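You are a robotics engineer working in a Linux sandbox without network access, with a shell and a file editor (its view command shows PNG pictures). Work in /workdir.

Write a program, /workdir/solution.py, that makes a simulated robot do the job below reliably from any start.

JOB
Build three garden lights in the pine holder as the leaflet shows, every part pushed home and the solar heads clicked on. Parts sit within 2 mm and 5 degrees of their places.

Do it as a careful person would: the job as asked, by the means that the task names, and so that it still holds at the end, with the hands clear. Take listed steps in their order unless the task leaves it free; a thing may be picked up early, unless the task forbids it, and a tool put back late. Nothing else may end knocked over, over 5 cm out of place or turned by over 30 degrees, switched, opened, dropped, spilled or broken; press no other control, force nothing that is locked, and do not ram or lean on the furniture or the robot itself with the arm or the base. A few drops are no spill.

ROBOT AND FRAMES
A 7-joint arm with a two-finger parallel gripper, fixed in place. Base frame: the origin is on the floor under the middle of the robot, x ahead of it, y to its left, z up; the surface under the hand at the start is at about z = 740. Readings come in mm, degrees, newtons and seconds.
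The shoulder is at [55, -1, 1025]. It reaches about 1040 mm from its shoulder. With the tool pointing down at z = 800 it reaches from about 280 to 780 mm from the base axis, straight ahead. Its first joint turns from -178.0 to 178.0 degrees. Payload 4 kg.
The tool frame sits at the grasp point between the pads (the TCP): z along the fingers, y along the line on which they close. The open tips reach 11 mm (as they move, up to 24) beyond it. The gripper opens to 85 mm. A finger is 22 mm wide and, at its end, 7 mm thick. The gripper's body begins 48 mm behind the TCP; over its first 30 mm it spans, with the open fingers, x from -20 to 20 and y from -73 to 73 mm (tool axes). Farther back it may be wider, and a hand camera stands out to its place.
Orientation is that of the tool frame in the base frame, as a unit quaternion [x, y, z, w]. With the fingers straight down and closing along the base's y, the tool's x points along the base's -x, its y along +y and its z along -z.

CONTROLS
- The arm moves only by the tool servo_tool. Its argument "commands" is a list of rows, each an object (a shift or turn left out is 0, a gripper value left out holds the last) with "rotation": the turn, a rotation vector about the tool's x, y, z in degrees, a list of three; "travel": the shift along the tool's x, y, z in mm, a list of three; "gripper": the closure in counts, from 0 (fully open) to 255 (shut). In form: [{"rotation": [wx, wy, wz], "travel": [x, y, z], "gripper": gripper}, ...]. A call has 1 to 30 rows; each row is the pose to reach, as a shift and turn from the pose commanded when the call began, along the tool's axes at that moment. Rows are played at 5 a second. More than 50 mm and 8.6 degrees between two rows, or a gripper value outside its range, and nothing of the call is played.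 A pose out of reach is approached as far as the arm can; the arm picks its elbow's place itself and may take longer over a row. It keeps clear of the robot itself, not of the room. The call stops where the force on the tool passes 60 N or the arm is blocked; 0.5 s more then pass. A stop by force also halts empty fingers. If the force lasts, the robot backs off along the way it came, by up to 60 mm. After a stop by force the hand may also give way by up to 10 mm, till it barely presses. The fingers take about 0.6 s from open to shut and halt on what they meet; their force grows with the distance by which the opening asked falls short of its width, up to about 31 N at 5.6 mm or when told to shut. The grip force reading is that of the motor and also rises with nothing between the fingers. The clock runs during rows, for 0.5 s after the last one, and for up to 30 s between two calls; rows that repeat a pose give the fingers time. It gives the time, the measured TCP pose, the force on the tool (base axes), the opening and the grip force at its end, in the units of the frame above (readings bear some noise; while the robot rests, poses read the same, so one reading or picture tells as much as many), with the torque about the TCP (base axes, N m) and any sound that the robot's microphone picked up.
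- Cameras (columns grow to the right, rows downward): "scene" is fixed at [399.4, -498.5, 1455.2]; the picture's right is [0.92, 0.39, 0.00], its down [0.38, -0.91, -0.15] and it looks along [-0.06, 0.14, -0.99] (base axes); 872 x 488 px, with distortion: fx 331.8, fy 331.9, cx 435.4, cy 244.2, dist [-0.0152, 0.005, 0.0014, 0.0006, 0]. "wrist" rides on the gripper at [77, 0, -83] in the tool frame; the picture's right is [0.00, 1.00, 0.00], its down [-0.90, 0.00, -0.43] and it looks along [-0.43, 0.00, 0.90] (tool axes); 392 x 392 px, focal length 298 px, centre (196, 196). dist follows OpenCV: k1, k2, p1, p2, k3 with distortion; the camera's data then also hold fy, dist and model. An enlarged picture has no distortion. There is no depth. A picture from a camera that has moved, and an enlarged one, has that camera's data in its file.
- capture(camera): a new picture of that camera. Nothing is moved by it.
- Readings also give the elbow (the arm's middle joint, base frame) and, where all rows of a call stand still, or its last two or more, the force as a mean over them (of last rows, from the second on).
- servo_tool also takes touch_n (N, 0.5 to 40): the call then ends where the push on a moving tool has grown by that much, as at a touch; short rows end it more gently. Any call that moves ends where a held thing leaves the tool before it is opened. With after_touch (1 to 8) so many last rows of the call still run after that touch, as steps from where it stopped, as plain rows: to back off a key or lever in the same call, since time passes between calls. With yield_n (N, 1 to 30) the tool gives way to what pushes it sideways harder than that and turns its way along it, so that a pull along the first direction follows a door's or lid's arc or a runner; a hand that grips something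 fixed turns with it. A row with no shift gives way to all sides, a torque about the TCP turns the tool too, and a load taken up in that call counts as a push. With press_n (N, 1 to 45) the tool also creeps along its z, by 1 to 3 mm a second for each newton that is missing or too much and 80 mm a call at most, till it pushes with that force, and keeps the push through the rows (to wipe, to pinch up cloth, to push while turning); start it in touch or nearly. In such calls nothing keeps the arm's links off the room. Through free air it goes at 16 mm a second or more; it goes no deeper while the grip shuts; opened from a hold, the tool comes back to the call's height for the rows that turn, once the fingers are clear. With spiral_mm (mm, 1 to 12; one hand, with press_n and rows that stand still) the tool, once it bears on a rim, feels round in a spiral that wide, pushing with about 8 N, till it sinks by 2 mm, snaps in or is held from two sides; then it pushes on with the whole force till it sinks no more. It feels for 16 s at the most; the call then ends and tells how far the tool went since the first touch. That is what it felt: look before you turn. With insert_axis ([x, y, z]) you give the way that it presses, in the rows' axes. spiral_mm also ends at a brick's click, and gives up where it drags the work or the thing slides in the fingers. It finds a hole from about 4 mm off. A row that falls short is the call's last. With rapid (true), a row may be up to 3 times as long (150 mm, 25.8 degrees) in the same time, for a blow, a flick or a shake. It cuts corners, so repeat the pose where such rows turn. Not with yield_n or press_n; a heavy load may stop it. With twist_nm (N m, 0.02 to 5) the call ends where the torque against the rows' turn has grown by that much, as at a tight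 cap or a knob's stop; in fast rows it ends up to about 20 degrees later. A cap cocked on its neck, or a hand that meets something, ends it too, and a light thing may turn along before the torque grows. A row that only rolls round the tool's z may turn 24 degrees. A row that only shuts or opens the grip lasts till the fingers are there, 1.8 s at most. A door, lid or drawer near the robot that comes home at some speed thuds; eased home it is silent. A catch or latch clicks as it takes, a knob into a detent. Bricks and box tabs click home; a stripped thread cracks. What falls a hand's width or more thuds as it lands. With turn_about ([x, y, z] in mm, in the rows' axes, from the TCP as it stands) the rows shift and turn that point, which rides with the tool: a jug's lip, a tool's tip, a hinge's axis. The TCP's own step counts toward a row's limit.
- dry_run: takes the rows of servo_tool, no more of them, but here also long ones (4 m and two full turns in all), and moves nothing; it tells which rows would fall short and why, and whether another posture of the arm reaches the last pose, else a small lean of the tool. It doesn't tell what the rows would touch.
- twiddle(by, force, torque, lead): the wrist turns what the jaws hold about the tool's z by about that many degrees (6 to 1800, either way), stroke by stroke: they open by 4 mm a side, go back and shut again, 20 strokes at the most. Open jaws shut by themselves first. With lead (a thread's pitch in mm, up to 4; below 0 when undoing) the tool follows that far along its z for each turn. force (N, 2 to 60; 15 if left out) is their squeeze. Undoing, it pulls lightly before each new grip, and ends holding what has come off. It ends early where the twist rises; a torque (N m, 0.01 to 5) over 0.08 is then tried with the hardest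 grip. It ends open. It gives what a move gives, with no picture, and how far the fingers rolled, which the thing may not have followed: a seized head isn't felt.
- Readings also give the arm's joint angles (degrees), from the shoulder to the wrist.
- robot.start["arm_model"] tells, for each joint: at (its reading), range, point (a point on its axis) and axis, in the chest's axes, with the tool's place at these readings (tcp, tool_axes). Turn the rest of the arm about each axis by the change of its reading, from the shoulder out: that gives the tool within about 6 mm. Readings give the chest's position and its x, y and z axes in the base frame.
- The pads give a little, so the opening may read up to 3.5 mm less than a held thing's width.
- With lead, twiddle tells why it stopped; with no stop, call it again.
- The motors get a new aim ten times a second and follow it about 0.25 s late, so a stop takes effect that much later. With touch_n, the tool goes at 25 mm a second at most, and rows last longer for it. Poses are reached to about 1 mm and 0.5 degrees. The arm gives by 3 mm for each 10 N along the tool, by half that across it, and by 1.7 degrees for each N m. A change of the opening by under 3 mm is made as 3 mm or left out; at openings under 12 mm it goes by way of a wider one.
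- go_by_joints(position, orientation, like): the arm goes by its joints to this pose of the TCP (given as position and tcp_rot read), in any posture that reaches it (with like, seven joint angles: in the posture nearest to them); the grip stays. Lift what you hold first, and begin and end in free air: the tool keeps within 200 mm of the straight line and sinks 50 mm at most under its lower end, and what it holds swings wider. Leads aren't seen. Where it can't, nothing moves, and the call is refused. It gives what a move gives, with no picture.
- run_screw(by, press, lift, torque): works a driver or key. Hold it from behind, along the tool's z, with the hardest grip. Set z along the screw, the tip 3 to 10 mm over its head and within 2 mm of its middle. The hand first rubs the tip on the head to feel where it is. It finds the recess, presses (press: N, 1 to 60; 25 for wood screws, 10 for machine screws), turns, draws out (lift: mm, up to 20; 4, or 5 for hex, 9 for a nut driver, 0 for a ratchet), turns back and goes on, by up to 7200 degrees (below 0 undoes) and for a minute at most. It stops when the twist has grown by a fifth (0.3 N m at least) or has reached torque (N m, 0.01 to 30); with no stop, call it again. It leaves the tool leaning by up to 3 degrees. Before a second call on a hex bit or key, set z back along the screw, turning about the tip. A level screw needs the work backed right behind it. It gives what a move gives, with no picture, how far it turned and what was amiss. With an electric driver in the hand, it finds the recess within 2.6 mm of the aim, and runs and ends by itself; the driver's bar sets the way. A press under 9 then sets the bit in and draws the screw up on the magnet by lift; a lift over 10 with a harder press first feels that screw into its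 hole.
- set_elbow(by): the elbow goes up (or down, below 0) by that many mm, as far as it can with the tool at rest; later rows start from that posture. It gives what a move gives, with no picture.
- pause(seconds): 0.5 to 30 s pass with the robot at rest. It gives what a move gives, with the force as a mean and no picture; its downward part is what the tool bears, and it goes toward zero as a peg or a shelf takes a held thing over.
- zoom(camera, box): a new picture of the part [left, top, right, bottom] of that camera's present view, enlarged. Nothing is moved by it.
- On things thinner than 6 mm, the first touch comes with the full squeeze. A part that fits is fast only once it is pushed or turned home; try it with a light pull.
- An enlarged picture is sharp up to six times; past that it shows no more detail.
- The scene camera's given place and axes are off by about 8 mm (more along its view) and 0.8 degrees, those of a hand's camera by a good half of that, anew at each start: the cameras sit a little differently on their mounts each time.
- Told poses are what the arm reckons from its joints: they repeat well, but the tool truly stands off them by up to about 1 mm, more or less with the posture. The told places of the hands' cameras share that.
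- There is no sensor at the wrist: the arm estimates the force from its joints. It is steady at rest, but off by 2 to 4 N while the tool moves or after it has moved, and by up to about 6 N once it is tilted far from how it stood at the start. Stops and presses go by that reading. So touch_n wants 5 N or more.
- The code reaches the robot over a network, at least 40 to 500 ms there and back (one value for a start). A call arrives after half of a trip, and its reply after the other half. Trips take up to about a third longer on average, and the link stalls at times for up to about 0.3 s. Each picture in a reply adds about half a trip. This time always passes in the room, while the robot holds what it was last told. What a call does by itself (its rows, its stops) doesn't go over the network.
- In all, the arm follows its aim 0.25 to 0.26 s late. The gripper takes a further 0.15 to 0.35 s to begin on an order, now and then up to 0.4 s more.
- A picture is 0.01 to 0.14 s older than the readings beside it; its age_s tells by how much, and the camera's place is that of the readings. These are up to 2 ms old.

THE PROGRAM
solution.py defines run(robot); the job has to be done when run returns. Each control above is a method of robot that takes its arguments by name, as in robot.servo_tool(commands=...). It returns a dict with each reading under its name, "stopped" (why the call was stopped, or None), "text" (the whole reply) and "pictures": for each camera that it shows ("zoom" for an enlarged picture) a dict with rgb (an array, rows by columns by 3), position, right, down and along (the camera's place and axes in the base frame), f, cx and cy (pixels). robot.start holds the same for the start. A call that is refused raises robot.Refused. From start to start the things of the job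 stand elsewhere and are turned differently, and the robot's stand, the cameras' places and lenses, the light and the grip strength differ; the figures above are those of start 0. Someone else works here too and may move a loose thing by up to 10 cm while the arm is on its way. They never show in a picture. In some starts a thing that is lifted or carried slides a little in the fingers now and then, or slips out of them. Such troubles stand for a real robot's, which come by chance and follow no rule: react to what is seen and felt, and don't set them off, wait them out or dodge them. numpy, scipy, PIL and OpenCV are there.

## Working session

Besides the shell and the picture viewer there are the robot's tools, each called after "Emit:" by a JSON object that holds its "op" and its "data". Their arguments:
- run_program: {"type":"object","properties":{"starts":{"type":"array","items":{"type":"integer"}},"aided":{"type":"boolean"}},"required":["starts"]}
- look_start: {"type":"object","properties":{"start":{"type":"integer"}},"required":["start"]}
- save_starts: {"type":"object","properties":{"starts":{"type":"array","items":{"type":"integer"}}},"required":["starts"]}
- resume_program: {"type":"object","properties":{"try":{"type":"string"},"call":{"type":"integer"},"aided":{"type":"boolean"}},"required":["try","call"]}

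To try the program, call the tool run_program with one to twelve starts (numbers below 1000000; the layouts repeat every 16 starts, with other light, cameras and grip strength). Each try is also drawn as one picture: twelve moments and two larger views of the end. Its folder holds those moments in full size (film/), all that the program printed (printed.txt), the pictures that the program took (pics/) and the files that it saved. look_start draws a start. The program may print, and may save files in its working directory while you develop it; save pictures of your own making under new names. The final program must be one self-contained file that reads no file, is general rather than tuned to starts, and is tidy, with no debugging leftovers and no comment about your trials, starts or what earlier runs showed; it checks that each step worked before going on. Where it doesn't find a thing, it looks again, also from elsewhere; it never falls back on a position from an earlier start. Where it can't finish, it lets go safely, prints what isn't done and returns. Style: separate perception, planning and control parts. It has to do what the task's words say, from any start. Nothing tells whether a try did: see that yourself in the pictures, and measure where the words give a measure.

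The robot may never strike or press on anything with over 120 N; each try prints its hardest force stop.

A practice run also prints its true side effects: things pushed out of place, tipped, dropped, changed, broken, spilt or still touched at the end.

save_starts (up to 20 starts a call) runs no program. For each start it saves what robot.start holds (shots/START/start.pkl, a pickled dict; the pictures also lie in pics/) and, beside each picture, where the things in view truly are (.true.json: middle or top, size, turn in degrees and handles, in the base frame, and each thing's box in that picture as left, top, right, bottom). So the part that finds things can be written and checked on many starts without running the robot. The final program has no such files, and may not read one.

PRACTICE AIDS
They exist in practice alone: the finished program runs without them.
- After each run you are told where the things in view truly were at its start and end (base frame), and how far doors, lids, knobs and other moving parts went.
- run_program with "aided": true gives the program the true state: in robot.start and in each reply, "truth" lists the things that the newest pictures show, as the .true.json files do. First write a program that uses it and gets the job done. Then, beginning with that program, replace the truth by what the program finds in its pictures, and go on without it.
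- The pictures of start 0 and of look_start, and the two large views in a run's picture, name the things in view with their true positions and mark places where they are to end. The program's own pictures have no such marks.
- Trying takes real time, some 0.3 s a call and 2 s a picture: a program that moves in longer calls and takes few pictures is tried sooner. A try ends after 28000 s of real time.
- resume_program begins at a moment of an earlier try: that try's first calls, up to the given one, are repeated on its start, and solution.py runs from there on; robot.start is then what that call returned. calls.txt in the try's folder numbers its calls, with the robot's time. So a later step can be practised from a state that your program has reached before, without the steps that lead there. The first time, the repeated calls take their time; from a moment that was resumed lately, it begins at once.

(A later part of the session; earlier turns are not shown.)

```bash
cd /workdir/dev; cat src/d_control.py src/e_job.py
```

```text
# ======================================================================================
# Control: the arm and the gripper
# ======================================================================================

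class Setback(Exception):
    """A step did not work out. It may be tried again after a new look."""


class Arm:
    """Plays poses as servo rows and keeps track of the pose that was last commanded."""
    MOST_ROWS = 30
    TOUCH = 7.0
    GIVE = 0.3              # mm for each newton

    def __init__(self, robot, kinematics):
        self.robot, self.kinematics = robot, kinematics
        self.reading = robot.start
        self.commanded = self.pose
        self.snapped = False
        self.still = True

    @property
    def pose(self):
        return Pose(np.array(self.reading["position"], float),
                    Rotation.from_quat(self.reading["tcp_rot"]).as_matrix())

    @property
    def joints(self):
        return np.array(self.reading["joint angles"], float)

    @property
    def opening(self):
        return self.reading["opening"]

    @property
    def force(self):
        return np.array(self.reading.get("mean force", self.reading["ft_force"]), float)

    def _note(self, reading, aim):
        """Take in a reply. Tells whether the call ran to its end."""
        self.reading, self.still = reading, False
        self.snapped |= "snap" in str(reading.get("heard"))
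        whole = not reading["stopped"] and "out of reach" not in reading["text"]
        self.commanded = aim if whole else self.pose
        return whole

    def play(self, poses, opening=None, **options):
        """One servo call with a row for each pose. Tells whether it ran to its end."""
        rows = []
        for pose in poses:
            shift, turn = self.commanded.step_to(pose)
            rows.append({"travel": shift.tolist(), "rotation": turn.tolist()})
            if opening is not None:
                rows[-1]["gripper"] = round(255 * (1 - min(opening / FULL_OPENING, 1.0)))
        try:
            return self._note(self.robot.servo_tool(commands=rows, **options), poses[-1])
        except self.robot.Refused as refusal:
            raise Setback("a move was refused") from refusal

    def follow(self, route, step=35.0, **options):
        """Go along a route through free air, easing in and out."""
        route = [self.commanded] + list(route)
        lengths = [max(norm(shift) / step, norm(turn) / 7.0, 1e-6)
                   for shift, turn in (a.step_to(b) for a, b in zip(route, route[1:]))]
        marks = np.concatenate([[0.0], np.cumsum(lengths)])
        count = int(marks[-1]) + 3
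        pace = np.minimum(np.minimum(np.arange(count), np.arange(count)[::-1]) + 1, 3)
        places = np.interp(np.cumsum(pace) / pace.sum() * marks[-1], marks, range(len(route)))
        poses = [route[int(at)].towards(route[int(at) + 1], at % 1) for at in places[:-1]]
        poses += [route[-1]] * 2
        for first in range(0, len(poses), self.MOST_ROWS):
            if not self.play(poses[first:first + self.MOST_ROWS], **options):
                return False
        self.commanded = self.commanded.towards(self.pose, 0.5)
        return True

    def swing(self, joints):
        """Go to a posture by the joints, or along the same way by rows if that is refused."""
        way = [self.kinematics.forward(stop) for stop in np.linspace(self.joints, joints, 12)[1:]]
        pose = way[-1]
        try:
            reading = self.robot.go_by_joints(
                position=pose.p.tolist(), like=joints.tolist(),
                orientation=Rotation.from_matrix(pose.R).as_quat().tolist())
        except self.robot.Refused:
            return self.follow(way)
        return self._note(reading, pose)

    def take(self, route):
        """Swing through some postures. Gives up, and tells so, where the wrist goes astray."""
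        for joints in route:
            if not self.swing(joints):
                raise Setback("the arm was stopped on its way")
            if joints is not route[-1] and abs(self.joints[4] - joints[4]) > 35:
                return False
        return True

    def settle(self):
        """Let the arm come to rest, so that its reading holds for the next pictures."""
        if not self.still:
            self._note(self.robot.pause(seconds=0.5), self.commanded)
            self.still = True

    def align(self, pose, within):
        """Creep down onto a pose that is close by, taking out the sideways error on the way."""
        for share in (0.45, 0.55, 1, 1, 1, 1):
            self.settle()
            stage = pose.moved((1 - share) * (self.pose.p[2] - pose.p[2]) * UP)
            shift, turn = self.pose.step_to(stage)
            miss = pose.p - self.pose.p
            if norm(miss[:2]) < within and abs(miss[2]) < 1.2 and norm(turn) < 0.6:
                break
            aim = Pose(self.commanded.apply(shift), self.commanded.R @ rotation(turn))
            self.play(subdivide([self.commanded, aim], 4, 3) + [aim])

    def lower(self, depth, step):
        """Go straight down until something is touched. Tells whether the way was free."""
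        step = max(step, depth / (self.MOST_ROWS - 2))
        poses = subdivide([self.commanded, self.commanded.moved(-depth * UP)], step, 5)
        return self.play(poses + poses[-1:], touch_n=self.TOUCH)

    def press(self, line, floor, force, rest):
        """Push down a plumb line until it snaps, the force is up by so much or at the floor."""
        snapped = self.snapped
        for _ in range(14):
            missing = force - (self.force[2] - rest)
            if missing < 1 or self.pose.p[2] < floor or self.snapped != snapped:
                break
            shift = 0.8 * (line - self.pose.p) * LEVEL - min(0.5 + self.GIVE * missing, 3.5) * UP
            aim = self.commanded.moved(shift)
            if not self.play([self.commanded.towards(aim, 0.5), aim, aim]):
                break
        self.play([Pose(self.pose.p, self.commanded.R)] * 2)

    def set_opening(self, opening):
        self.play([self.commanded] * 3, opening=opening)


# ======================================================================================
# The job
# ======================================================================================

class Builder:
    """Works through the leaflet: each kind of part goes onto all lights before the next."""
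    LOOKOUTS = ((540, 30), (560, 40), (430, 15))     # distance from the shoulder, lean
    LOOKOUT_HEIGHT = 1170.0
    GAP = 9.0               # between a held part and what it goes on, while lining up
    HOME = 1.0              # a part that stands no higher than this over its seat is home
    PUSHES = (30, 36, 42)
    TRIES = 14              # for each part, the looks after setbacks counted in

    def __init__(self, robot):
        self.robot = robot
        self.kinematics = Kinematics(robot.start)
        self.arm = Arm(robot, self.kinematics)
        self.eyes = Eyes(robot, self.arm)
        self.bench = self.planner = self.bearings = None
        self.held = None

    # ---- Moving about ----

    def lookout(self, direction, distance, lean):
        x, y, _ = self.kinematics.shoulder + distance * heading(direction)
        return Pose(np.array([x, y, self.LOOKOUT_HEIGHT]), tool_axes(direction, lean))

    def direction_of(self, place):
        return bearing(place - self.kinematics.shoulder)

    def travel(self, goal, opening=None):
        """Go to a pose by a clear route, and there change the opening if one is given."""
        obstacles = self.planner.obstacles() if self.planner else Obstacles([], [])
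        body = Body(self.kinematics, max(self.arm.opening, opening or 0), self.held)
        for _ in range(4):
            route = plan_route(self.arm.joints, goal, body, obstacles)
            if route is None:
                raise Setback("there is no clear way")
            if self.arm.take(route):
                break
        else:
            raise Setback("the wrist does not turn as planned")
        if opening is not None and abs(opening - self.arm.opening) > 3:
            self.arm.set_opening(opening)

    def rise(self, height):
        if not self.arm.follow([self.kinematics.drawn_in(self.arm.commanded.moved(height * UP))],
                               step=20):
            raise Setback("the arm could not rise")

    # ---- Looking round ----

    def sweep(self, distance, lean):
        """Stop at lookouts all along the table and give the view from each."""
        directions = np.linspace(self.bearings[0] + 12, self.bearings[1] - 12, 5)
        if self.direction_of(self.arm.pose.p) > directions[2]:
            directions = directions[::-1]
        for direction in directions:
            self.travel(self.lookout(direction, distance, lean), FULL_OPENING)
            yield self.eyes.wide()

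    def find_bench(self):
        """Find the table and the holder, and calibrate the hand camera on the holder."""
        shoulder = self.kinematics.shoulder
        scene = self.robot.capture(camera="scene")["pictures"]["scene"]
        self.bearings = table_bearings(View(scene), shoulder)
        if self.bearings is None:
            self.bearings = bearing(scene["position"] - shoulder) + np.array([-60, 60])
        ready = self.lookout(self.direction_of(self.arm.pose.p), 480, 15)
        self.arm.swing(self.kinematics.nearest_joints(ready))
        views = []
        for distance, lean in self.LOOKOUTS:
            views += self.sweep(distance, lean)
            holes = find_holder(views)
            if holes is not None:
                break
        else:
            raise Setback("the holder was not found")
        pictures = [view.picture for view in views]
        for yaw, lean in ((-90, 0), (0, 25), (90, 0)):
            axes = tool_axes(bearing(holes[1] - shoulder) + yaw, lean)
            self.travel(Pose(holes[1] - axes @ CAMERA.apply(280 * UP), axes))
            pictures.append(self.eyes.wide().picture)
        calibration = calibrate(pictures, holes)
        if calibration is None:
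            raise Setback("the holder's holes were not seen well enough")
        self.eyes.mount, holes = calibration
        self.bench = Bench(holes)
        self.bench.map_out([View(view.picture, self.eyes.mount) for view in views], shoulder)
        self.planner = Planner(self.kinematics, self.bench)

    def survey(self):
        """Find all loose parts afresh, from further lookouts while some are missing."""
        self.travel(self.lookout(self.direction_of(self.arm.pose.p), *self.LOOKOUTS[0]))
        self.bench.loose = []
        for distance, lean in self.LOOKOUTS:
            views, doubtful = [], []
            for view in self.sweep(distance, lean):
                views.append(view)
                doubtful += self.eyes.scan(self.bench, view)
            self.eyes.puzzle_out(self.bench, doubtful)
            if not self.bench.lacking(self.bench.parts):
                break
            self.bench.map_out(views, self.kinematics.shoulder)

    def look_round(self, place):
        """Find the loose parts near a place afresh, and all of them if one is then missing."""
        self.travel(self.lookout(self.direction_of(place), *self.LOOKOUTS[0]), FULL_OPENING)
        self.bench.loose = [part for part in self.bench.loose
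                            if norm((part.middle - place)[:2]) > 150]
        self.eyes.puzzle_out(self.bench, self.eyes.scan(self.bench, self.eyes.wide()))
        if self.bench.lacking(self.bench.parts):
            self.survey()

    # ---- Taking a part ----

    def approach(self, light):
        """Go over the part that is to be taken next, and give the grasp as seen from there."""
        for _ in range(4):
            grasp = self.planner.next_grasp(light)
            if grasp is None:
                raise Setback(f"no {light.needs.name} can be taken")
            self.travel(self.planner.over(grasp.pose), grasp.part.shape.free_opening)
            self.bench.forget(grasp.part)
            part = self.eyes.locate(grasp.part)
            if part is None or norm(part.waist - grasp.part.waist) > 3:
                part = self.eyes.find_near(self.bench, grasp.part)
            if part is None:
                break
            self.bench.note(part)
            if norm(part.waist - grasp.part.waist) < 3 and part.axis @ grasp.part.axis > 0.99:
                return Hold(grasp.cost, pose_with(grasp.held, part, grasp.pose.R[:, 1]), part)
        raise Setback(f"the {grasp.part.shape.name} is not where it was")

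    def fetch(self, light):
        """Take a part for a light and lift it."""
        grasp = self.approach(light)
        shape = grasp.part.shape
        self.arm.follow([grasp.pose.moved(45 * UP)])
        self.arm.align(grasp.pose.moved(40 * UP), within=1.5)
        if not self.arm.lower(40, 5):
            raise Setback(f"the fingers met something beside the {shape.name}")
        self.arm.align(grasp.pose, within=0.9)
        seen = self.eyes.locate(grasp.part)
        if seen is None or norm(seen.waist - grasp.part.waist) > 4.5:
            raise Setback(f"the {shape.name} is not between the fingers")
        held = grasp.part.carried_by(self.arm.pose.inverse())
        self.arm.set_opening(0)
        if abs(self.arm.opening - shape.width) > 6:
            self.arm.set_opening(shape.free_opening)
            raise Setback(f"the fingers did not close on the {shape.name}")
        self.held = held
        self.bench.forget(grasp.part)
        self.rise(self.planner.HOVER)

    def is_holding(self):
        return self.held is not None and self.arm.opening > 8

    def check_hold(self):
        if not self.is_holding():
            raise Setback(f"the {self.held.shape.name} is not in the fingers")

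    def look_at_held(self):
        """Measure how the part sits in the fingers now. Gives the view if it was made out."""
        self.check_hold()
        seen, view = self.eyes.in_hand(self.held)
        self.held = seen or self.held
        return view if seen else None

    # ---- Fitting a part ----

    def squaring_yaw(self, view):
        """A yaw at which the stripes of the held head run across the holder, as in the leaflet."""
        upright = pose_for(self.held, Part(HEAD, ORIGIN.p, UP), 0)
        return self.bench.yaw + 90 - bearing(upright.R @ stripe_direction(view, self.held))

    def choose_seating(self, light):
        """How to set the held part on a light."""
        view = self.look_at_held()
        if self.held.shape is HEAD and view is not None:
            yaw = self.squaring_yaw(view)
            return self.planner.seating(self.held, light, (yaw, yaw + 180))
        return self.planner.seating(self.held, light)

    def insert(self, light, yaw):
        """Line the held part up over a light and lower it. Tells whether it has gone in."""
        seat = light.seat()
        shape = seat.shape
        start = seat.moved((shape.overlap + self.GAP) * UP)
        self.travel(pose_for(self.held, start.moved(12 * UP), yaw))
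        for nudge in [0 * X] * 2 + [heading(yaw + 60 * i) for i in (0, 3, 1, 4, 2, 5)]:
            view = self.look_at_held()
            if view is None:
                break
            if shape is HEAD:
                yaw += np.clip(wrap(self.squaring_yaw(view) - yaw, 180), -15, 15)
            self.arm.align(pose_for(self.held, start.moved(shape.play * nudge), yaw),
                           within=min(shape.play / 3, 0.9))
            line, rest = self.arm.pose.p, self.arm.force[2]
            home = self.planner.seating_pose(self.held, light, yaw).p[2]
            self.arm.lower(line[2] - home - 0.6 * shape.tight, 2.0)
            if self.arm.pose.p[2] - home < shape.caught:
                if shape.tight:
                    self.arm.press(line, home - 2, 26, rest)
                return True
            self.rise(line[2] - self.arm.commanded.p[2])
        return False

    def let_go(self):
        self.arm.set_opening(self.held.shape.free_opening)
        self.held = None
        self.rise(self.planner.HOVER)

    def lay_over(self, light):
        """Lay the held part on the table so that it can be taken in a better way."""
        hold = self.planner.lay_over(self.held, light)
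        if hold.cost == np.inf:
            raise Setback(f"there is no place to lay the {self.held.shape.name} down")
        self.travel(self.planner.over(hold.pose))
        self.look_at_held()
        pose = pose_for(self.held, hold.part, yaw_of(hold.pose))
        self.arm.follow([pose.moved(15 * UP)])
        self.arm.lower(15, 1.5)
        self.bench.note(hold.part)
        self.let_go()

    def fingertips_on(self, light):
        """The next part of a light as if held under the fingertips, and the yaw to push it at."""
        opening, height = light.needs.shoulder
        tips = Part(light.needs, (tip_reach(opening) + height) * UP, -UP)
        return tips, yaw_of(self.planner.seating(tips, light).pose)

    def push_home(self, light, part, force):
        """Push a part down on its light with the fingertips. Tells how proud it then feels."""
        tips, yaw = self.fingertips_on(light)
        touching = pose_for(tips, replace(part, axis=UP), yaw)
        home = pose_for(tips, light.seat(), yaw).p[2]
        self.bench.note(part)
        self.travel(touching.moved(45 * UP), part.shape.shoulder[0])
        self.bench.forget(part)
        self.arm.follow([touching.moved(20 * UP)])
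        self.arm.align(touching.moved(self.GAP * UP), within=0.9)
        line, rest = self.arm.pose.p, self.arm.force[2]
        self.arm.lower(self.GAP + 3, 1.5)
        self.arm.press(line, home - 3, force, rest)
        proud = self.arm.pose.p[2] - home
        self.rise(self.planner.HOVER - 15)
        self.arm.set_opening(FULL_OPENING)
        return proud

    def finish(self, light, part):
        """See that the part on a light is home, pushing it if need be, and enter it as done."""
        seat, felt = light.seat(), np.inf
        shape = seat.shape
        for force in self.PUSHES + (None,):
            if part is None:
                raise Setback(f"the {shape.name} is not on the light")
            seen = part.foot[2] - seat.foot[2]
            clicked = shape is not HEAD or self.arm.snapped or force is None
            if min(seen, felt) < (self.HOME if shape.tight else 4) and clicked:
                sight = part.waist - self.arm.pose.apply(CAMERA.p)
                part = part.moved(-seen * sight / min(sight[2], -0.7 * norm(sight)))
                light.parts.append(seat if shape is SPIKE else part)
                return
            if force is not None:
                felt = self.push_home(light, part, force if shape.tight else force / 3)
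                part = self.eyes.on_light(light)
        raise Setback(f"the {shape.name} does not go home")

    def inspect(self, light):
        """Look at a light from close by for the part that it needs next."""
        tips, yaw = self.fingertips_on(light)
        lift = light.needs.overlap + 60
        self.travel(pose_for(tips, light.seat(), yaw).moved(lift * UP), FULL_OPENING)
        return self.eyes.on_light(light)

    def add_part(self, light):
        """Fetch a part and fit it on a light, or lay it where it can be taken better."""
        if self.held is None:
            self.fetch(light)
        seating = self.choose_seating(light) if self.held.shape is light.needs else None
        self.arm.snapped = False
        if seating is None or seating.cost == np.inf:
            self.lay_over(light)
        elif self.insert(light, yaw_of(seating.pose)):
            self.let_go()
            self.finish(light, self.eyes.on_light(light))
        else:
            self.lay_over(light)
            if light.parts:
                light.parts.pop()
                self.finish(light, self.inspect(light))

    # ---- The whole job ----

    def advance(self):
        if self.bench is None:
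            self.find_bench()
            self.survey()
        else:
            self.add_part(self.planner.next_light())

    def recover(self):
        """After a setback, see what the hand holds, what is on a light by it and how things lie."""
        self.arm.settle()
        if self.bench is None or self.is_holding():
            return
        self.held, place = None, self.arm.pose.p
        self.rise(np.clip(1100 - place[2], 1, self.planner.HOVER))
        for light in self.bench.lights:
            if light.needs is not None and norm((place - light.hole)[:2]) < 45:
                part = self.inspect(light)
                if part is not None:
                    return self.finish(light, part)
        self.look_round(place)

    def withdraw(self):
        """Put down whatever is still held and take the hand clear of the work."""
        if self.is_holding():
            self.lay_over(self.planner.next_light())
        self.travel(self.lookout(self.direction_of(self.arm.pose.p), *self.LOOKOUTS[-1]),
                    FULL_OPENING)

    def undone(self):
        """A line for each part that is not on its light yet."""
        counts = [len(light.parts) for light in self.bench.lights] if self.bench else [0] * 3
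        return [f"the {shape.name} of light {number}"
                for number, count in enumerate(counts, 1) for shape in STEPS[count:]]

    def attempt(self, step):
        """Take a step. Tells whether it worked."""
        try:
            step()
        except Setback as setback:
            print(f"Setback: {setback}.")
            return False
        return True

    def build(self):
        tries, worked = Counter(), True
        while self.undone() and tries[len(self.undone())] < self.TRIES:
            tries[len(self.undone())] += 1
            worked = self.attempt(self.advance if worked else self.recover)
        if not any(self.attempt(self.withdraw) for _ in range(3)):
            print("Not done: the hand is not clear of the work.")
        print(f"Not done: {', '.join(self.undone())}." if self.undone() else "The lights are built.")


def run(robot):
    Builder(robot).build()
```

```bash
cd /workdir/dev; sed -n 1,400p src/b_perception.py
```

```text
# ======================================================================================
# Perception: pictures, outlines, calibration and finding things
# ======================================================================================

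CAMERA_AXES = ("right", "down", "along")


class View:
    """A picture with its camera. mount is the camera's shift and turn off its told place."""

    def __init__(self, picture, mount=np.zeros(6)):
        self.picture = picture
        self.rgb = picture["rgb"]
        axes = np.column_stack([picture[name] for name in CAMERA_AXES])
        left, _, right = np.linalg.svd(axes)
        told = Pose(np.array(picture["position"], float), left @ right)
        self.pose = Pose(told.apply(mount[:3]), told.R @ rotation(mount[3:]))
        self.focal = picture["f"]
        self.centre = np.array([picture["cx"], picture["cy"]]) - 0.5
        self.size = np.array(self.rgb.shape[1::-1])

    def project(self, points):
        local = (points - self.pose.p) @ self.pose.R
        return local[..., :2] / np.maximum(local[..., 2:], 5.0) * self.focal + self.centre

    def scale(self, points):
        """Pixels per millimetre at the points."""
        return self.focal / np.maximum((points - self.pose.p) @ self.pose.R[:, 2], 5.0)

    def on_level(self, pixels, z):
        rays = (pixels - self.centre) / self.focal @ self.pose.R[:, :2].T + self.pose.R[:, 2]
        return self.pose.p + rays * (z - self.pose.p[2]) / np.minimum(rays[..., 2:], -0.02)

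    def shows(self, pixels, margin=0.0):
        return np.all((pixels >= margin) & (pixels <= self.size - 1 - margin), axis=-1)

    def lookup(self, image, pixels):
        index = np.clip(np.rint(pixels).astype(int), 0, self.size - 1)
        return image[index[..., 1], index[..., 0]]

    def cover(self, lumps, grow=0):
        """The pixels that the convex hulls of some point sets cover."""
        mask = np.zeros(self.rgb.shape[:2], np.uint8)
        for points in lumps:
            hull = cv2.convexHull(np.rint(self.project(points)).astype(np.int32))
            cv2.fillConvexPoly(mask, hull, 1)
        return grown(mask, grow)


def disc(radius):
    return cv2.getStructuringElement(cv2.MORPH_ELLIPSE, (2 * int(radius) + 1,) * 2)


def grown(mask, radius):
    return cv2.dilate(mask.astype(np.uint8), disc(radius)) > 0


def shrunk(mask, radius):
    return ~grown(~mask, radius)


def pixels_of(mask):
    return np.argwhere(mask)[:, ::-1].astype(float)


def blobs(mask, least):
    """The pixels of each connected patch that has at least so many."""
    count, labels, stats, _ = cv2.connectedComponentsWithStats(mask.astype(np.uint8))
    return [pixels_of(labels == i) for i in range(1, count) if stats[i, cv2.CC_STAT_AREA] >= least]


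def part_lumps(part):
    rings = part.rings(20)
    return list(np.concatenate([rings[:-1], rings[1:]], axis=1))


def finger_lumps(pose, opening):
    gap, tip = opening / 2, tip_reach(opening)
    sections = ((12, gap, gap + 8, tip), (13, gap, gap + 20, tip - 38),
                (20, gap, gap + 32, tip - 42), (20, 12, 72, -55))
    lumps = []
    for side in (-1, 1):
        rings = [[(sx * x, side * y, z) for sx in (-1, 1) for y in (inner, outer)]
                 for x, inner, outer, z in sections]
        lumps += [pose.apply(np.array(a + b)) for a, b in zip(rings, rings[1:])]
    return lumps


# ---- Fitting a part's outline to a picture --------------------------------------------

@dataclass(frozen=True, eq=False)
class Outline:
    points: np.ndarray      # on the part's visible edges
    normals: np.ndarray     # outwards, square to the edge and to the line of sight
    contrast: np.ndarray

    def select(self, keep):
        return Outline(self.points[keep], self.normals[keep], self.contrast[keep])

    def in_picture(self, view):
        pixels = view.project(self.points)
        along = np.cross(self.normals, unit(self.points - view.pose.p))
        along = unit(view.project(self.points + 0.1 * along) - pixels)
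        across = view.project(self.points + 0.1 * self.normals) - pixels
        return pixels, unit(across - along * np.sum(across * along, axis=1, keepdims=True))


def edge_samples(shape, eye_radius, eye_height, spacing=2.5):
    """Rows of radius, height, angle, radial and upward run (0 on circles), contrast, is-rim."""
    corners = np.array([(0, shape.profile[0][1])] + [point[:2] for point in shape.profile]
                       + [(0, shape.length)], float)
    runs = np.diff(corners, axis=0)
    sideways = runs[:, 1] * eye_radius
    ahead = -runs[:, 1] * corners[:-1, 0] - runs[:, 0] * (eye_height - corners[:-1, 1])

    def circle(radius):
        return np.linspace(0, 2 * np.pi, max(40, int(2 * np.pi * radius / spacing)), False)

    rows = []
    for i, (radius, height, contrast) in enumerate(shape.profile):
        if contrast is None:
            continue
        fin = height < shape.finned
        if runs[i, 0] * runs[i + 1, 1] > runs[i, 1] * runs[i + 1, 0] and not fin:
            angles = circle(radius)
            facing = np.outer(np.cos(angles), sideways[i:i + 2]) + ahead[i:i + 2]
            rows += [(radius, height, a, 0, 0, contrast, 0) for a in angles[facing.prod(1) < 0]]
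        if abs(ahead[i + 1]) < abs(sideways[i + 1]) or fin:
            angle = acos(0.0 if fin else -ahead[i + 1] / sideways[i + 1])
            spoke = np.array([cos(angle), sin(angle), 0.0])
            sight = unit(radius * spoke + (-eye_radius, 0, height - eye_height))
            run = runs[i + 1, 0] * spoke + runs[i + 1, 1] * UP
            count = int(sqrt(max(run @ run - (run @ sight) ** 2, 0.0)) / spacing) + 1
            rows += [(*(corners[i + 1] + (k + 0.5) / count * runs[i + 1]), side * angle,
                      *runs[i + 1], contrast, 0) for k in range(count) for side in (-1, 1)]
    for radius, height, contrast in shape.rims:
        rows += [(radius, height, a, 0, 0, contrast, 1) for a in circle(radius)]
    return np.array(rows, float)


def outline(part, eye):
    """The silhouette of a part and the rims that are seen from the eye."""
    shape, offset = part.shape, eye - part.foot
    eye_height = offset @ part.axis
    across = unit(np.cross(part.axis, offset + 1e-3 * X))
    frame = np.column_stack([np.cross(across, part.axis), across, part.axis])
    eye = offset @ frame
    radius, height, angle, run, rise, contrast, is_rim = edge_samples(shape, eye[0], eye_height).T
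    spokes = np.column_stack([np.cos(angle), np.sin(angle), np.zeros_like(angle)])
    points = spokes * radius[:, None] + np.outer(height, UP)
    tangents = np.where(rise[:, None] > 0, spokes * run[:, None] + np.outer(rise, UP),
                        np.cross(UP, spokes))
    sight = unit(points - eye)
    normals = unit(np.cross(tangents, sight))
    normals *= np.where(np.sum(normals * spokes, axis=1) < 0, -1, 1)[:, None]

    depths = np.arange(-60.5, 61, 1.5)
    probes = points[:, None] + depths[:, None] * sight[:, None]
    radii, heights = np.array([point[:2] for point in shape.profile], float).T
    girth = np.minimum(*(np.interp(probes[..., 2] + slack, heights, radii, 0, 0)
                         for slack in (-0.2, 0.2)))
    inside = (norm(probes[..., :2], axis=2) < girth - 0.3) & (probes[..., 2] > shape.finned)
    hidden = inside[:, depths < 0].any(axis=1) & (not shape.clear)
    seen = np.where(is_rim > 0, ~hidden, ~inside.any(axis=1))
    return Outline(points @ frame.T + part.foot, normals @ frame.T, contrast).select(seen)


def edge_strength(slopes, contrast):
    """How well colour slopes [..., rgb] across an edge suit its expected contrast."""
    return np.where(contrast == 0, np.sqrt(np.mean(slopes ** 2, axis=-1)),
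                    contrast * slopes.mean(axis=-1))


@dataclass(frozen=True, eq=False)
class Match:
    part: Part
    quality: float          # how well its outline lies on edges of the picture, 0 to 1
    points: int = 0         # how many points of the outline this rests on


AT_REST = (5, 5, 0.3, 0.3, 0.3, 6)
IN_GRIP = (0.5, 0.3, 0.5, 0.3, 1, 0.3)


class Matcher:
    """Fits outlines to one picture. Hidden pixels and points under a height are left out.

    A reach is how far to search along x, y and z. A freedom is how far a part is likely to
    be shifted along and turned about them.
    """
    FAINT = 0.12            # the weakest slope that counts, in root grey levels per mm
    LEAST_POINTS = 16
    COARSE, FINE = 2.5, 0.8

    def __init__(self, view, near, hidden=None, above=-np.inf):
        self.view, self.hidden, self.above = view, hidden, above
        self.scale = float(view.scale(near))
        rgb = view.rgb.astype(np.float32)
        self.colours = cv2.GaussianBlur(rgb, (0, 0), max(0.7, 0.2 * self.scale))
        self.slopes = {}
        for step in (self.COARSE, self.FINE):
            tones = cv2.GaussianBlur(np.sqrt(rgb + 4), (0, 0), max(0.8, 0.5 * step * self.scale))
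            self.slopes[step] = np.stack(np.gradient(tones * self.scale, axis=(1, 0)), axis=2)

    def visible(self, part):
        """The edges in view and the number of points that they are to be judged by."""
        edges = outline(part, self.view.pose.p)
        edges = edges.select(edges.points[:, 2] > self.above)
        pixels = self.view.project(edges.points)
        keep = self.view.shows(pixels, 3)
        if self.hidden is not None:
            keep &= ~self.view.lookup(self.hidden, pixels)
        return edges.select(keep), max(keep.sum(), 0.6 * len(keep), self.LEAST_POINTS)

    def search(self, part, reach, step, drag=0.0):
        """The best match on a grid of shifts, each millimetre of which counts drag against it."""
        edges, count = self.visible(part)
        if len(edges.points) < self.LEAST_POINTS:
            return Match(part, 0.0)
        share = len(edges.points) / count
        edges = edges.select(slice(None, None, 3 if step == self.COARSE else 1))
        counts = (np.array(reach) / step).astype(int)
        shifts = step * (np.indices(2 * counts + 1).reshape(3, -1).T - counts)
        pixels = self.view.project(edges.points + shifts[:, None])
        slopes = self.view.lookup(self.slopes[step], pixels)
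        u, v = edges.in_picture(self.view)[1].astype(np.float32).T[..., None]
        square = edge_strength(slopes[:, :, 0] * u + slopes[:, :, 1] * v, edges.contrast)
        askew = np.abs(slopes[:, :, 1] * u - slopes[:, :, 0] * v).mean(axis=-1)
        votes = np.maximum(square - 1.5 * askew, 0) / (np.abs(square) + self.FAINT / 2)
        scores = share * np.mean(votes * self.view.shows(pixels), axis=1)
        best = np.argmax(scores - drag * norm(shifts, axis=1))
        return Match(part.moved(shifts[best]), float(scores[best]), count)

    def offsets(self, edges, window):
        """How far outside each outline point its edge lies in the picture, and how sure it is."""
        pixels, across = edges.in_picture(self.view)
        reach = max(2.5, window * self.scale)
        steps = np.arange(-int(2 * reach) - 2, int(2 * reach) + 3) / 2
        grid = (pixels[:, None] + steps[:, None] * across[:, None]).astype(np.float32)
        colours = cv2.remap(self.colours, grid, None, cv2.INTER_CUBIC,
                            borderMode=cv2.BORDER_REPLICATE)
        level = 2 * np.sqrt(colours.mean(axis=(1, 2), keepdims=True) + 4)
        slopes = (colours[:, 2:] - colours[:, :-2]) * self.scale / level
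        strength = edge_strength(slopes, edges.contrast[:, None])
        before, middle, after = strength[:, :-2], strength[:, 1:-1], strength[:, 2:]
        peaks = np.where((middle >= before) & (middle > after), np.maximum(middle, 0), 0)
        steps = steps[2:-2]
        best = np.arange(len(pixels)), (np.sqrt(peaks) * np.exp(-(steps / reach) ** 2)).argmax(1)
        bend = np.minimum(before[best] - 2 * middle[best] + after[best], -1e-9)
        found = steps[best[1]] + np.clip(0.25 * (before[best] - after[best]) / bend, -0.5, 0.5)
        per_mm = np.sum((self.view.project(edges.points + edges.normals) - pixels) * across, 1)
        return found / per_mm, np.clip(peaks[best] / self.FAINT - 0.5, 0, 1)

    def refine(self, part, freedom):
        """Draw the outline onto the edges next to it."""
        stiffness, total = (0.6 / np.array(freedom)) ** 2, np.zeros(6)
        for window in (2.0, 1.5, 1.0, 1.0, 0.7, 0.7):
            edges, _ = self.visible(part)
            if len(edges.points) < self.LEAST_POINTS:
                return Match(part, 0.0)
            offsets, sureness = self.offsets(edges, window)
            levers = np.radians(np.cross(edges.points - part.waist, edges.normals))
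            effect = np.hstack([edges.normals, levers])
            step, spread = np.zeros(6), max(0.3 * window, part.shape.slack)
            for _ in range(3):
                weights = sureness / (1 + ((offsets - effect @ step) / spread) ** 2)
                step = np.linalg.solve((effect.T * weights) @ effect + np.diag(stiffness),
                                       (effect.T * weights) @ offsets - stiffness * total)
            total += step
            part = part.turned(step[3:]).moved(step[:3])
        return self.search(part, (0, 0, 0), self.FINE)

    def fit(self, guesses, reach, freedom):
        """Search from every guess, first coarsely and then finely, and refine the best."""
        def best(matches, count):
            return sorted(matches, key=lambda match: -match.quality * sqrt(match.points))[:count]

        if max(reach) > 6:
            guesses = [match.part for match in
                       best((self.search(guess, reach, self.COARSE) for guess in guesses), 3)]
            reach = np.minimum(reach, 3.5)
        close = best((self.search(guess, reach, self.FINE) for guess in guesses), 2)
        return best((self.refine(match.part, freedom) for match in close), 1)[0]

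    def follow_slide(self, held):
        """The best fit of a held part (tool frame). Slides are rare, and long ones the rarest."""
        def slide(match):
            return hypot(norm(match.part.waist - held.waist),
                         angle_between(match.part.axis, held.axis))

        def score(match):
            return match.quality - 0.025 * min(slide(match), 2) - 0.0003 * slide(match) ** 2

        guesses = [self.search(held.turned(turn * Y), (10, 0, 10), self.FINE, drag=0.005)
                   for turn in np.arange(-24, 25, 1.5)]
        guesses = [held] + [match.part for match in sorted(guesses, key=score)[-6:]]
        return max((self.refine(guess, IN_GRIP) for guess in guesses), key=score)

    def shade_suits(self, part):
        """Whether the part looks as dark as it should, or lets the background through."""
        light = self.colours.mean(axis=2)
        free = np.ones(light.shape, bool) if self.hidden is None else ~self.hidden
        inside = self.view.cover(part_lumps(part)) & free
        if not inside.any():
            return False
        shade = light[inside] / np.percentile(light[free], 70)
        share = np.mean((shade < 0.55) | (shade > 1.35) & part.shape.clear)
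        return part.shape.dark[0] <= share <= part.shape.dark[1]


def stripe_direction(view, head):
    """The direction of the stripes on a solar head's panel."""
    tones = cv2.GaussianBlur(np.sqrt(view.rgb.mean(axis=2, dtype=np.float32)), (0, 0),
                             0.25 * float(view.scale(head.top)))
    grid = np.stack(np.meshgrid(np.arange(-14, 15), np.arange(-17, 17, 0.4), 0), axis=-1)[:, :, 0]
    frame = frame_along(head.axis)

    def sharpness(angle):
        pixels = view.project(head.top + grid @ (frame @ rot_z(angle)).T).astype(np.float32)
        ridges = np.diff(cv2.remap(tones, pixels, None, cv2.INTER_LINEAR), 2, axis=0)
        return np.sum(np.tanh(ridges / 0.2).mean(axis=1) ** 2)

    angles = np.arange(0, 180, 0.5)
    scores = ndimage.gaussian_filter1d([sharpness(angle) for angle in angles], 1.5, mode="wrap")
    return frame @ heading(angles[scores.argmax()])


# ---- Colours and furniture ------------------------------------------------------------

class Colours:
    """Sorts the pixels of a wide picture into blue table, wood and other things on the table."""

    def __init__(self, view):
        rgb = cv2.GaussianBlur(view.rgb.astype(np.float32), (0, 0), 1.0) + 6
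        blueness, light = np.log(rgb[..., 2] / rgb[..., 0]), rgb.mean(axis=2)
        lit = light > 0.6 * np.median(light)
        bluish = lit & (blueness >= np.percentile(blueness[lit], 88))
        for _ in range(3):
            tint = blueness - np.median(blueness[bluish])
            bluish = lit & (np.abs(tint) < 0.1)
        self.light = light / np.median(light[bluish])
        self.table = (np.abs(tint) < 0.11) & (self.light > 0.4)
        self.wood = (tint < -0.58) & (self.light > 0.33)
        hull = np.zeros(light.shape, np.uint8)
        patches = blobs(shrunk(self.table, 2), 0.004 * light.size)
        if patches:
            cv2.fillConvexPoly(hull, cv2.convexHull(np.vstack(patches).astype(np.int32)), 1)
        self.within = hull > 0
        self.other = self.within & ~self.table & ~self.wood
        self.glassy = self.table & (light > 1.02 * ndimage.median_filter(light, 9))


def table_bearings(view, shoulder):
    """The bearings from the shoulder between which the blue table lies, or None."""
    patches = blobs(shrunk(Colours(view).table, 2), 1500)
    if not patches:
        return None
    points = view.on_level(np.vstack(patches), TABLE_Z) - shoulder
    points = points[norm(points[:, :2], axis=1) < 900]
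    if len(points) < 500:
        return None
    return np.percentile(np.degrees(np.arctan2(points[:, 1], points[:, 0])), [0.5, 99.5])


def holes_in(view):
    """The places of dark round holes in wood, taken to be at the holder's height."""
    colours = Colours(view)
    around = cv2.morphologyEx(colours.light, cv2.MORPH_CLOSE, disc(16))
    in_wood = cv2.blur(colours.wood.astype(np.float32), (35, 35)) > 0.3
    holes = []
    for pixels in blobs((colours.light < 0.55 * around) & in_wood, 25):
        place = view.on_level(pixels.mean(axis=0), HOLDER_TOP)
        if 80 < len(pixels) / view.scale(place) ** 2 < 400:
            match = Matcher(view, place).refine(Part(HOLE, place, UP), (10, 10) + (0.01,) * 4)
            if match.quality > 0.7:
                holes.append(match.part.foot)
    return holes


def find_holder(views):
    """The three holes of the holder, evenly spaced on a line, or None."""
    places = [hole for view in views for hole in holes_in(view)]
    rows = [(abs(norm(a - b) - 2 * HOLE_PITCH) + norm((a + b) / 2 - middle), (a, middle, b))
            for a, b in combinations(places, 2) for middle in places]
    error, row = min(rows, key=lambda entry: entry[0], default=(np.inf, None))
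    return np.array(row) if error < 10 else None


def standing_box(middle, yaw, size):
    return Box(Pose(np.array([*middle[:2], TABLE_Z + size[2] / 2]), rot_z(yaw)), np.array(size) / 2)


def find_leaflet(views, shoulder):
    """The standing leaflet as boxes for its sheet and its prop, found by its foot line."""
    border = []
    for view in views:
        colours = Colours(view)
        paper = shrunk(grown(colours.other & (colours.light > 0.8), 2), 2)
        paper &= grown(shrunk(paper, 9), 20)
```

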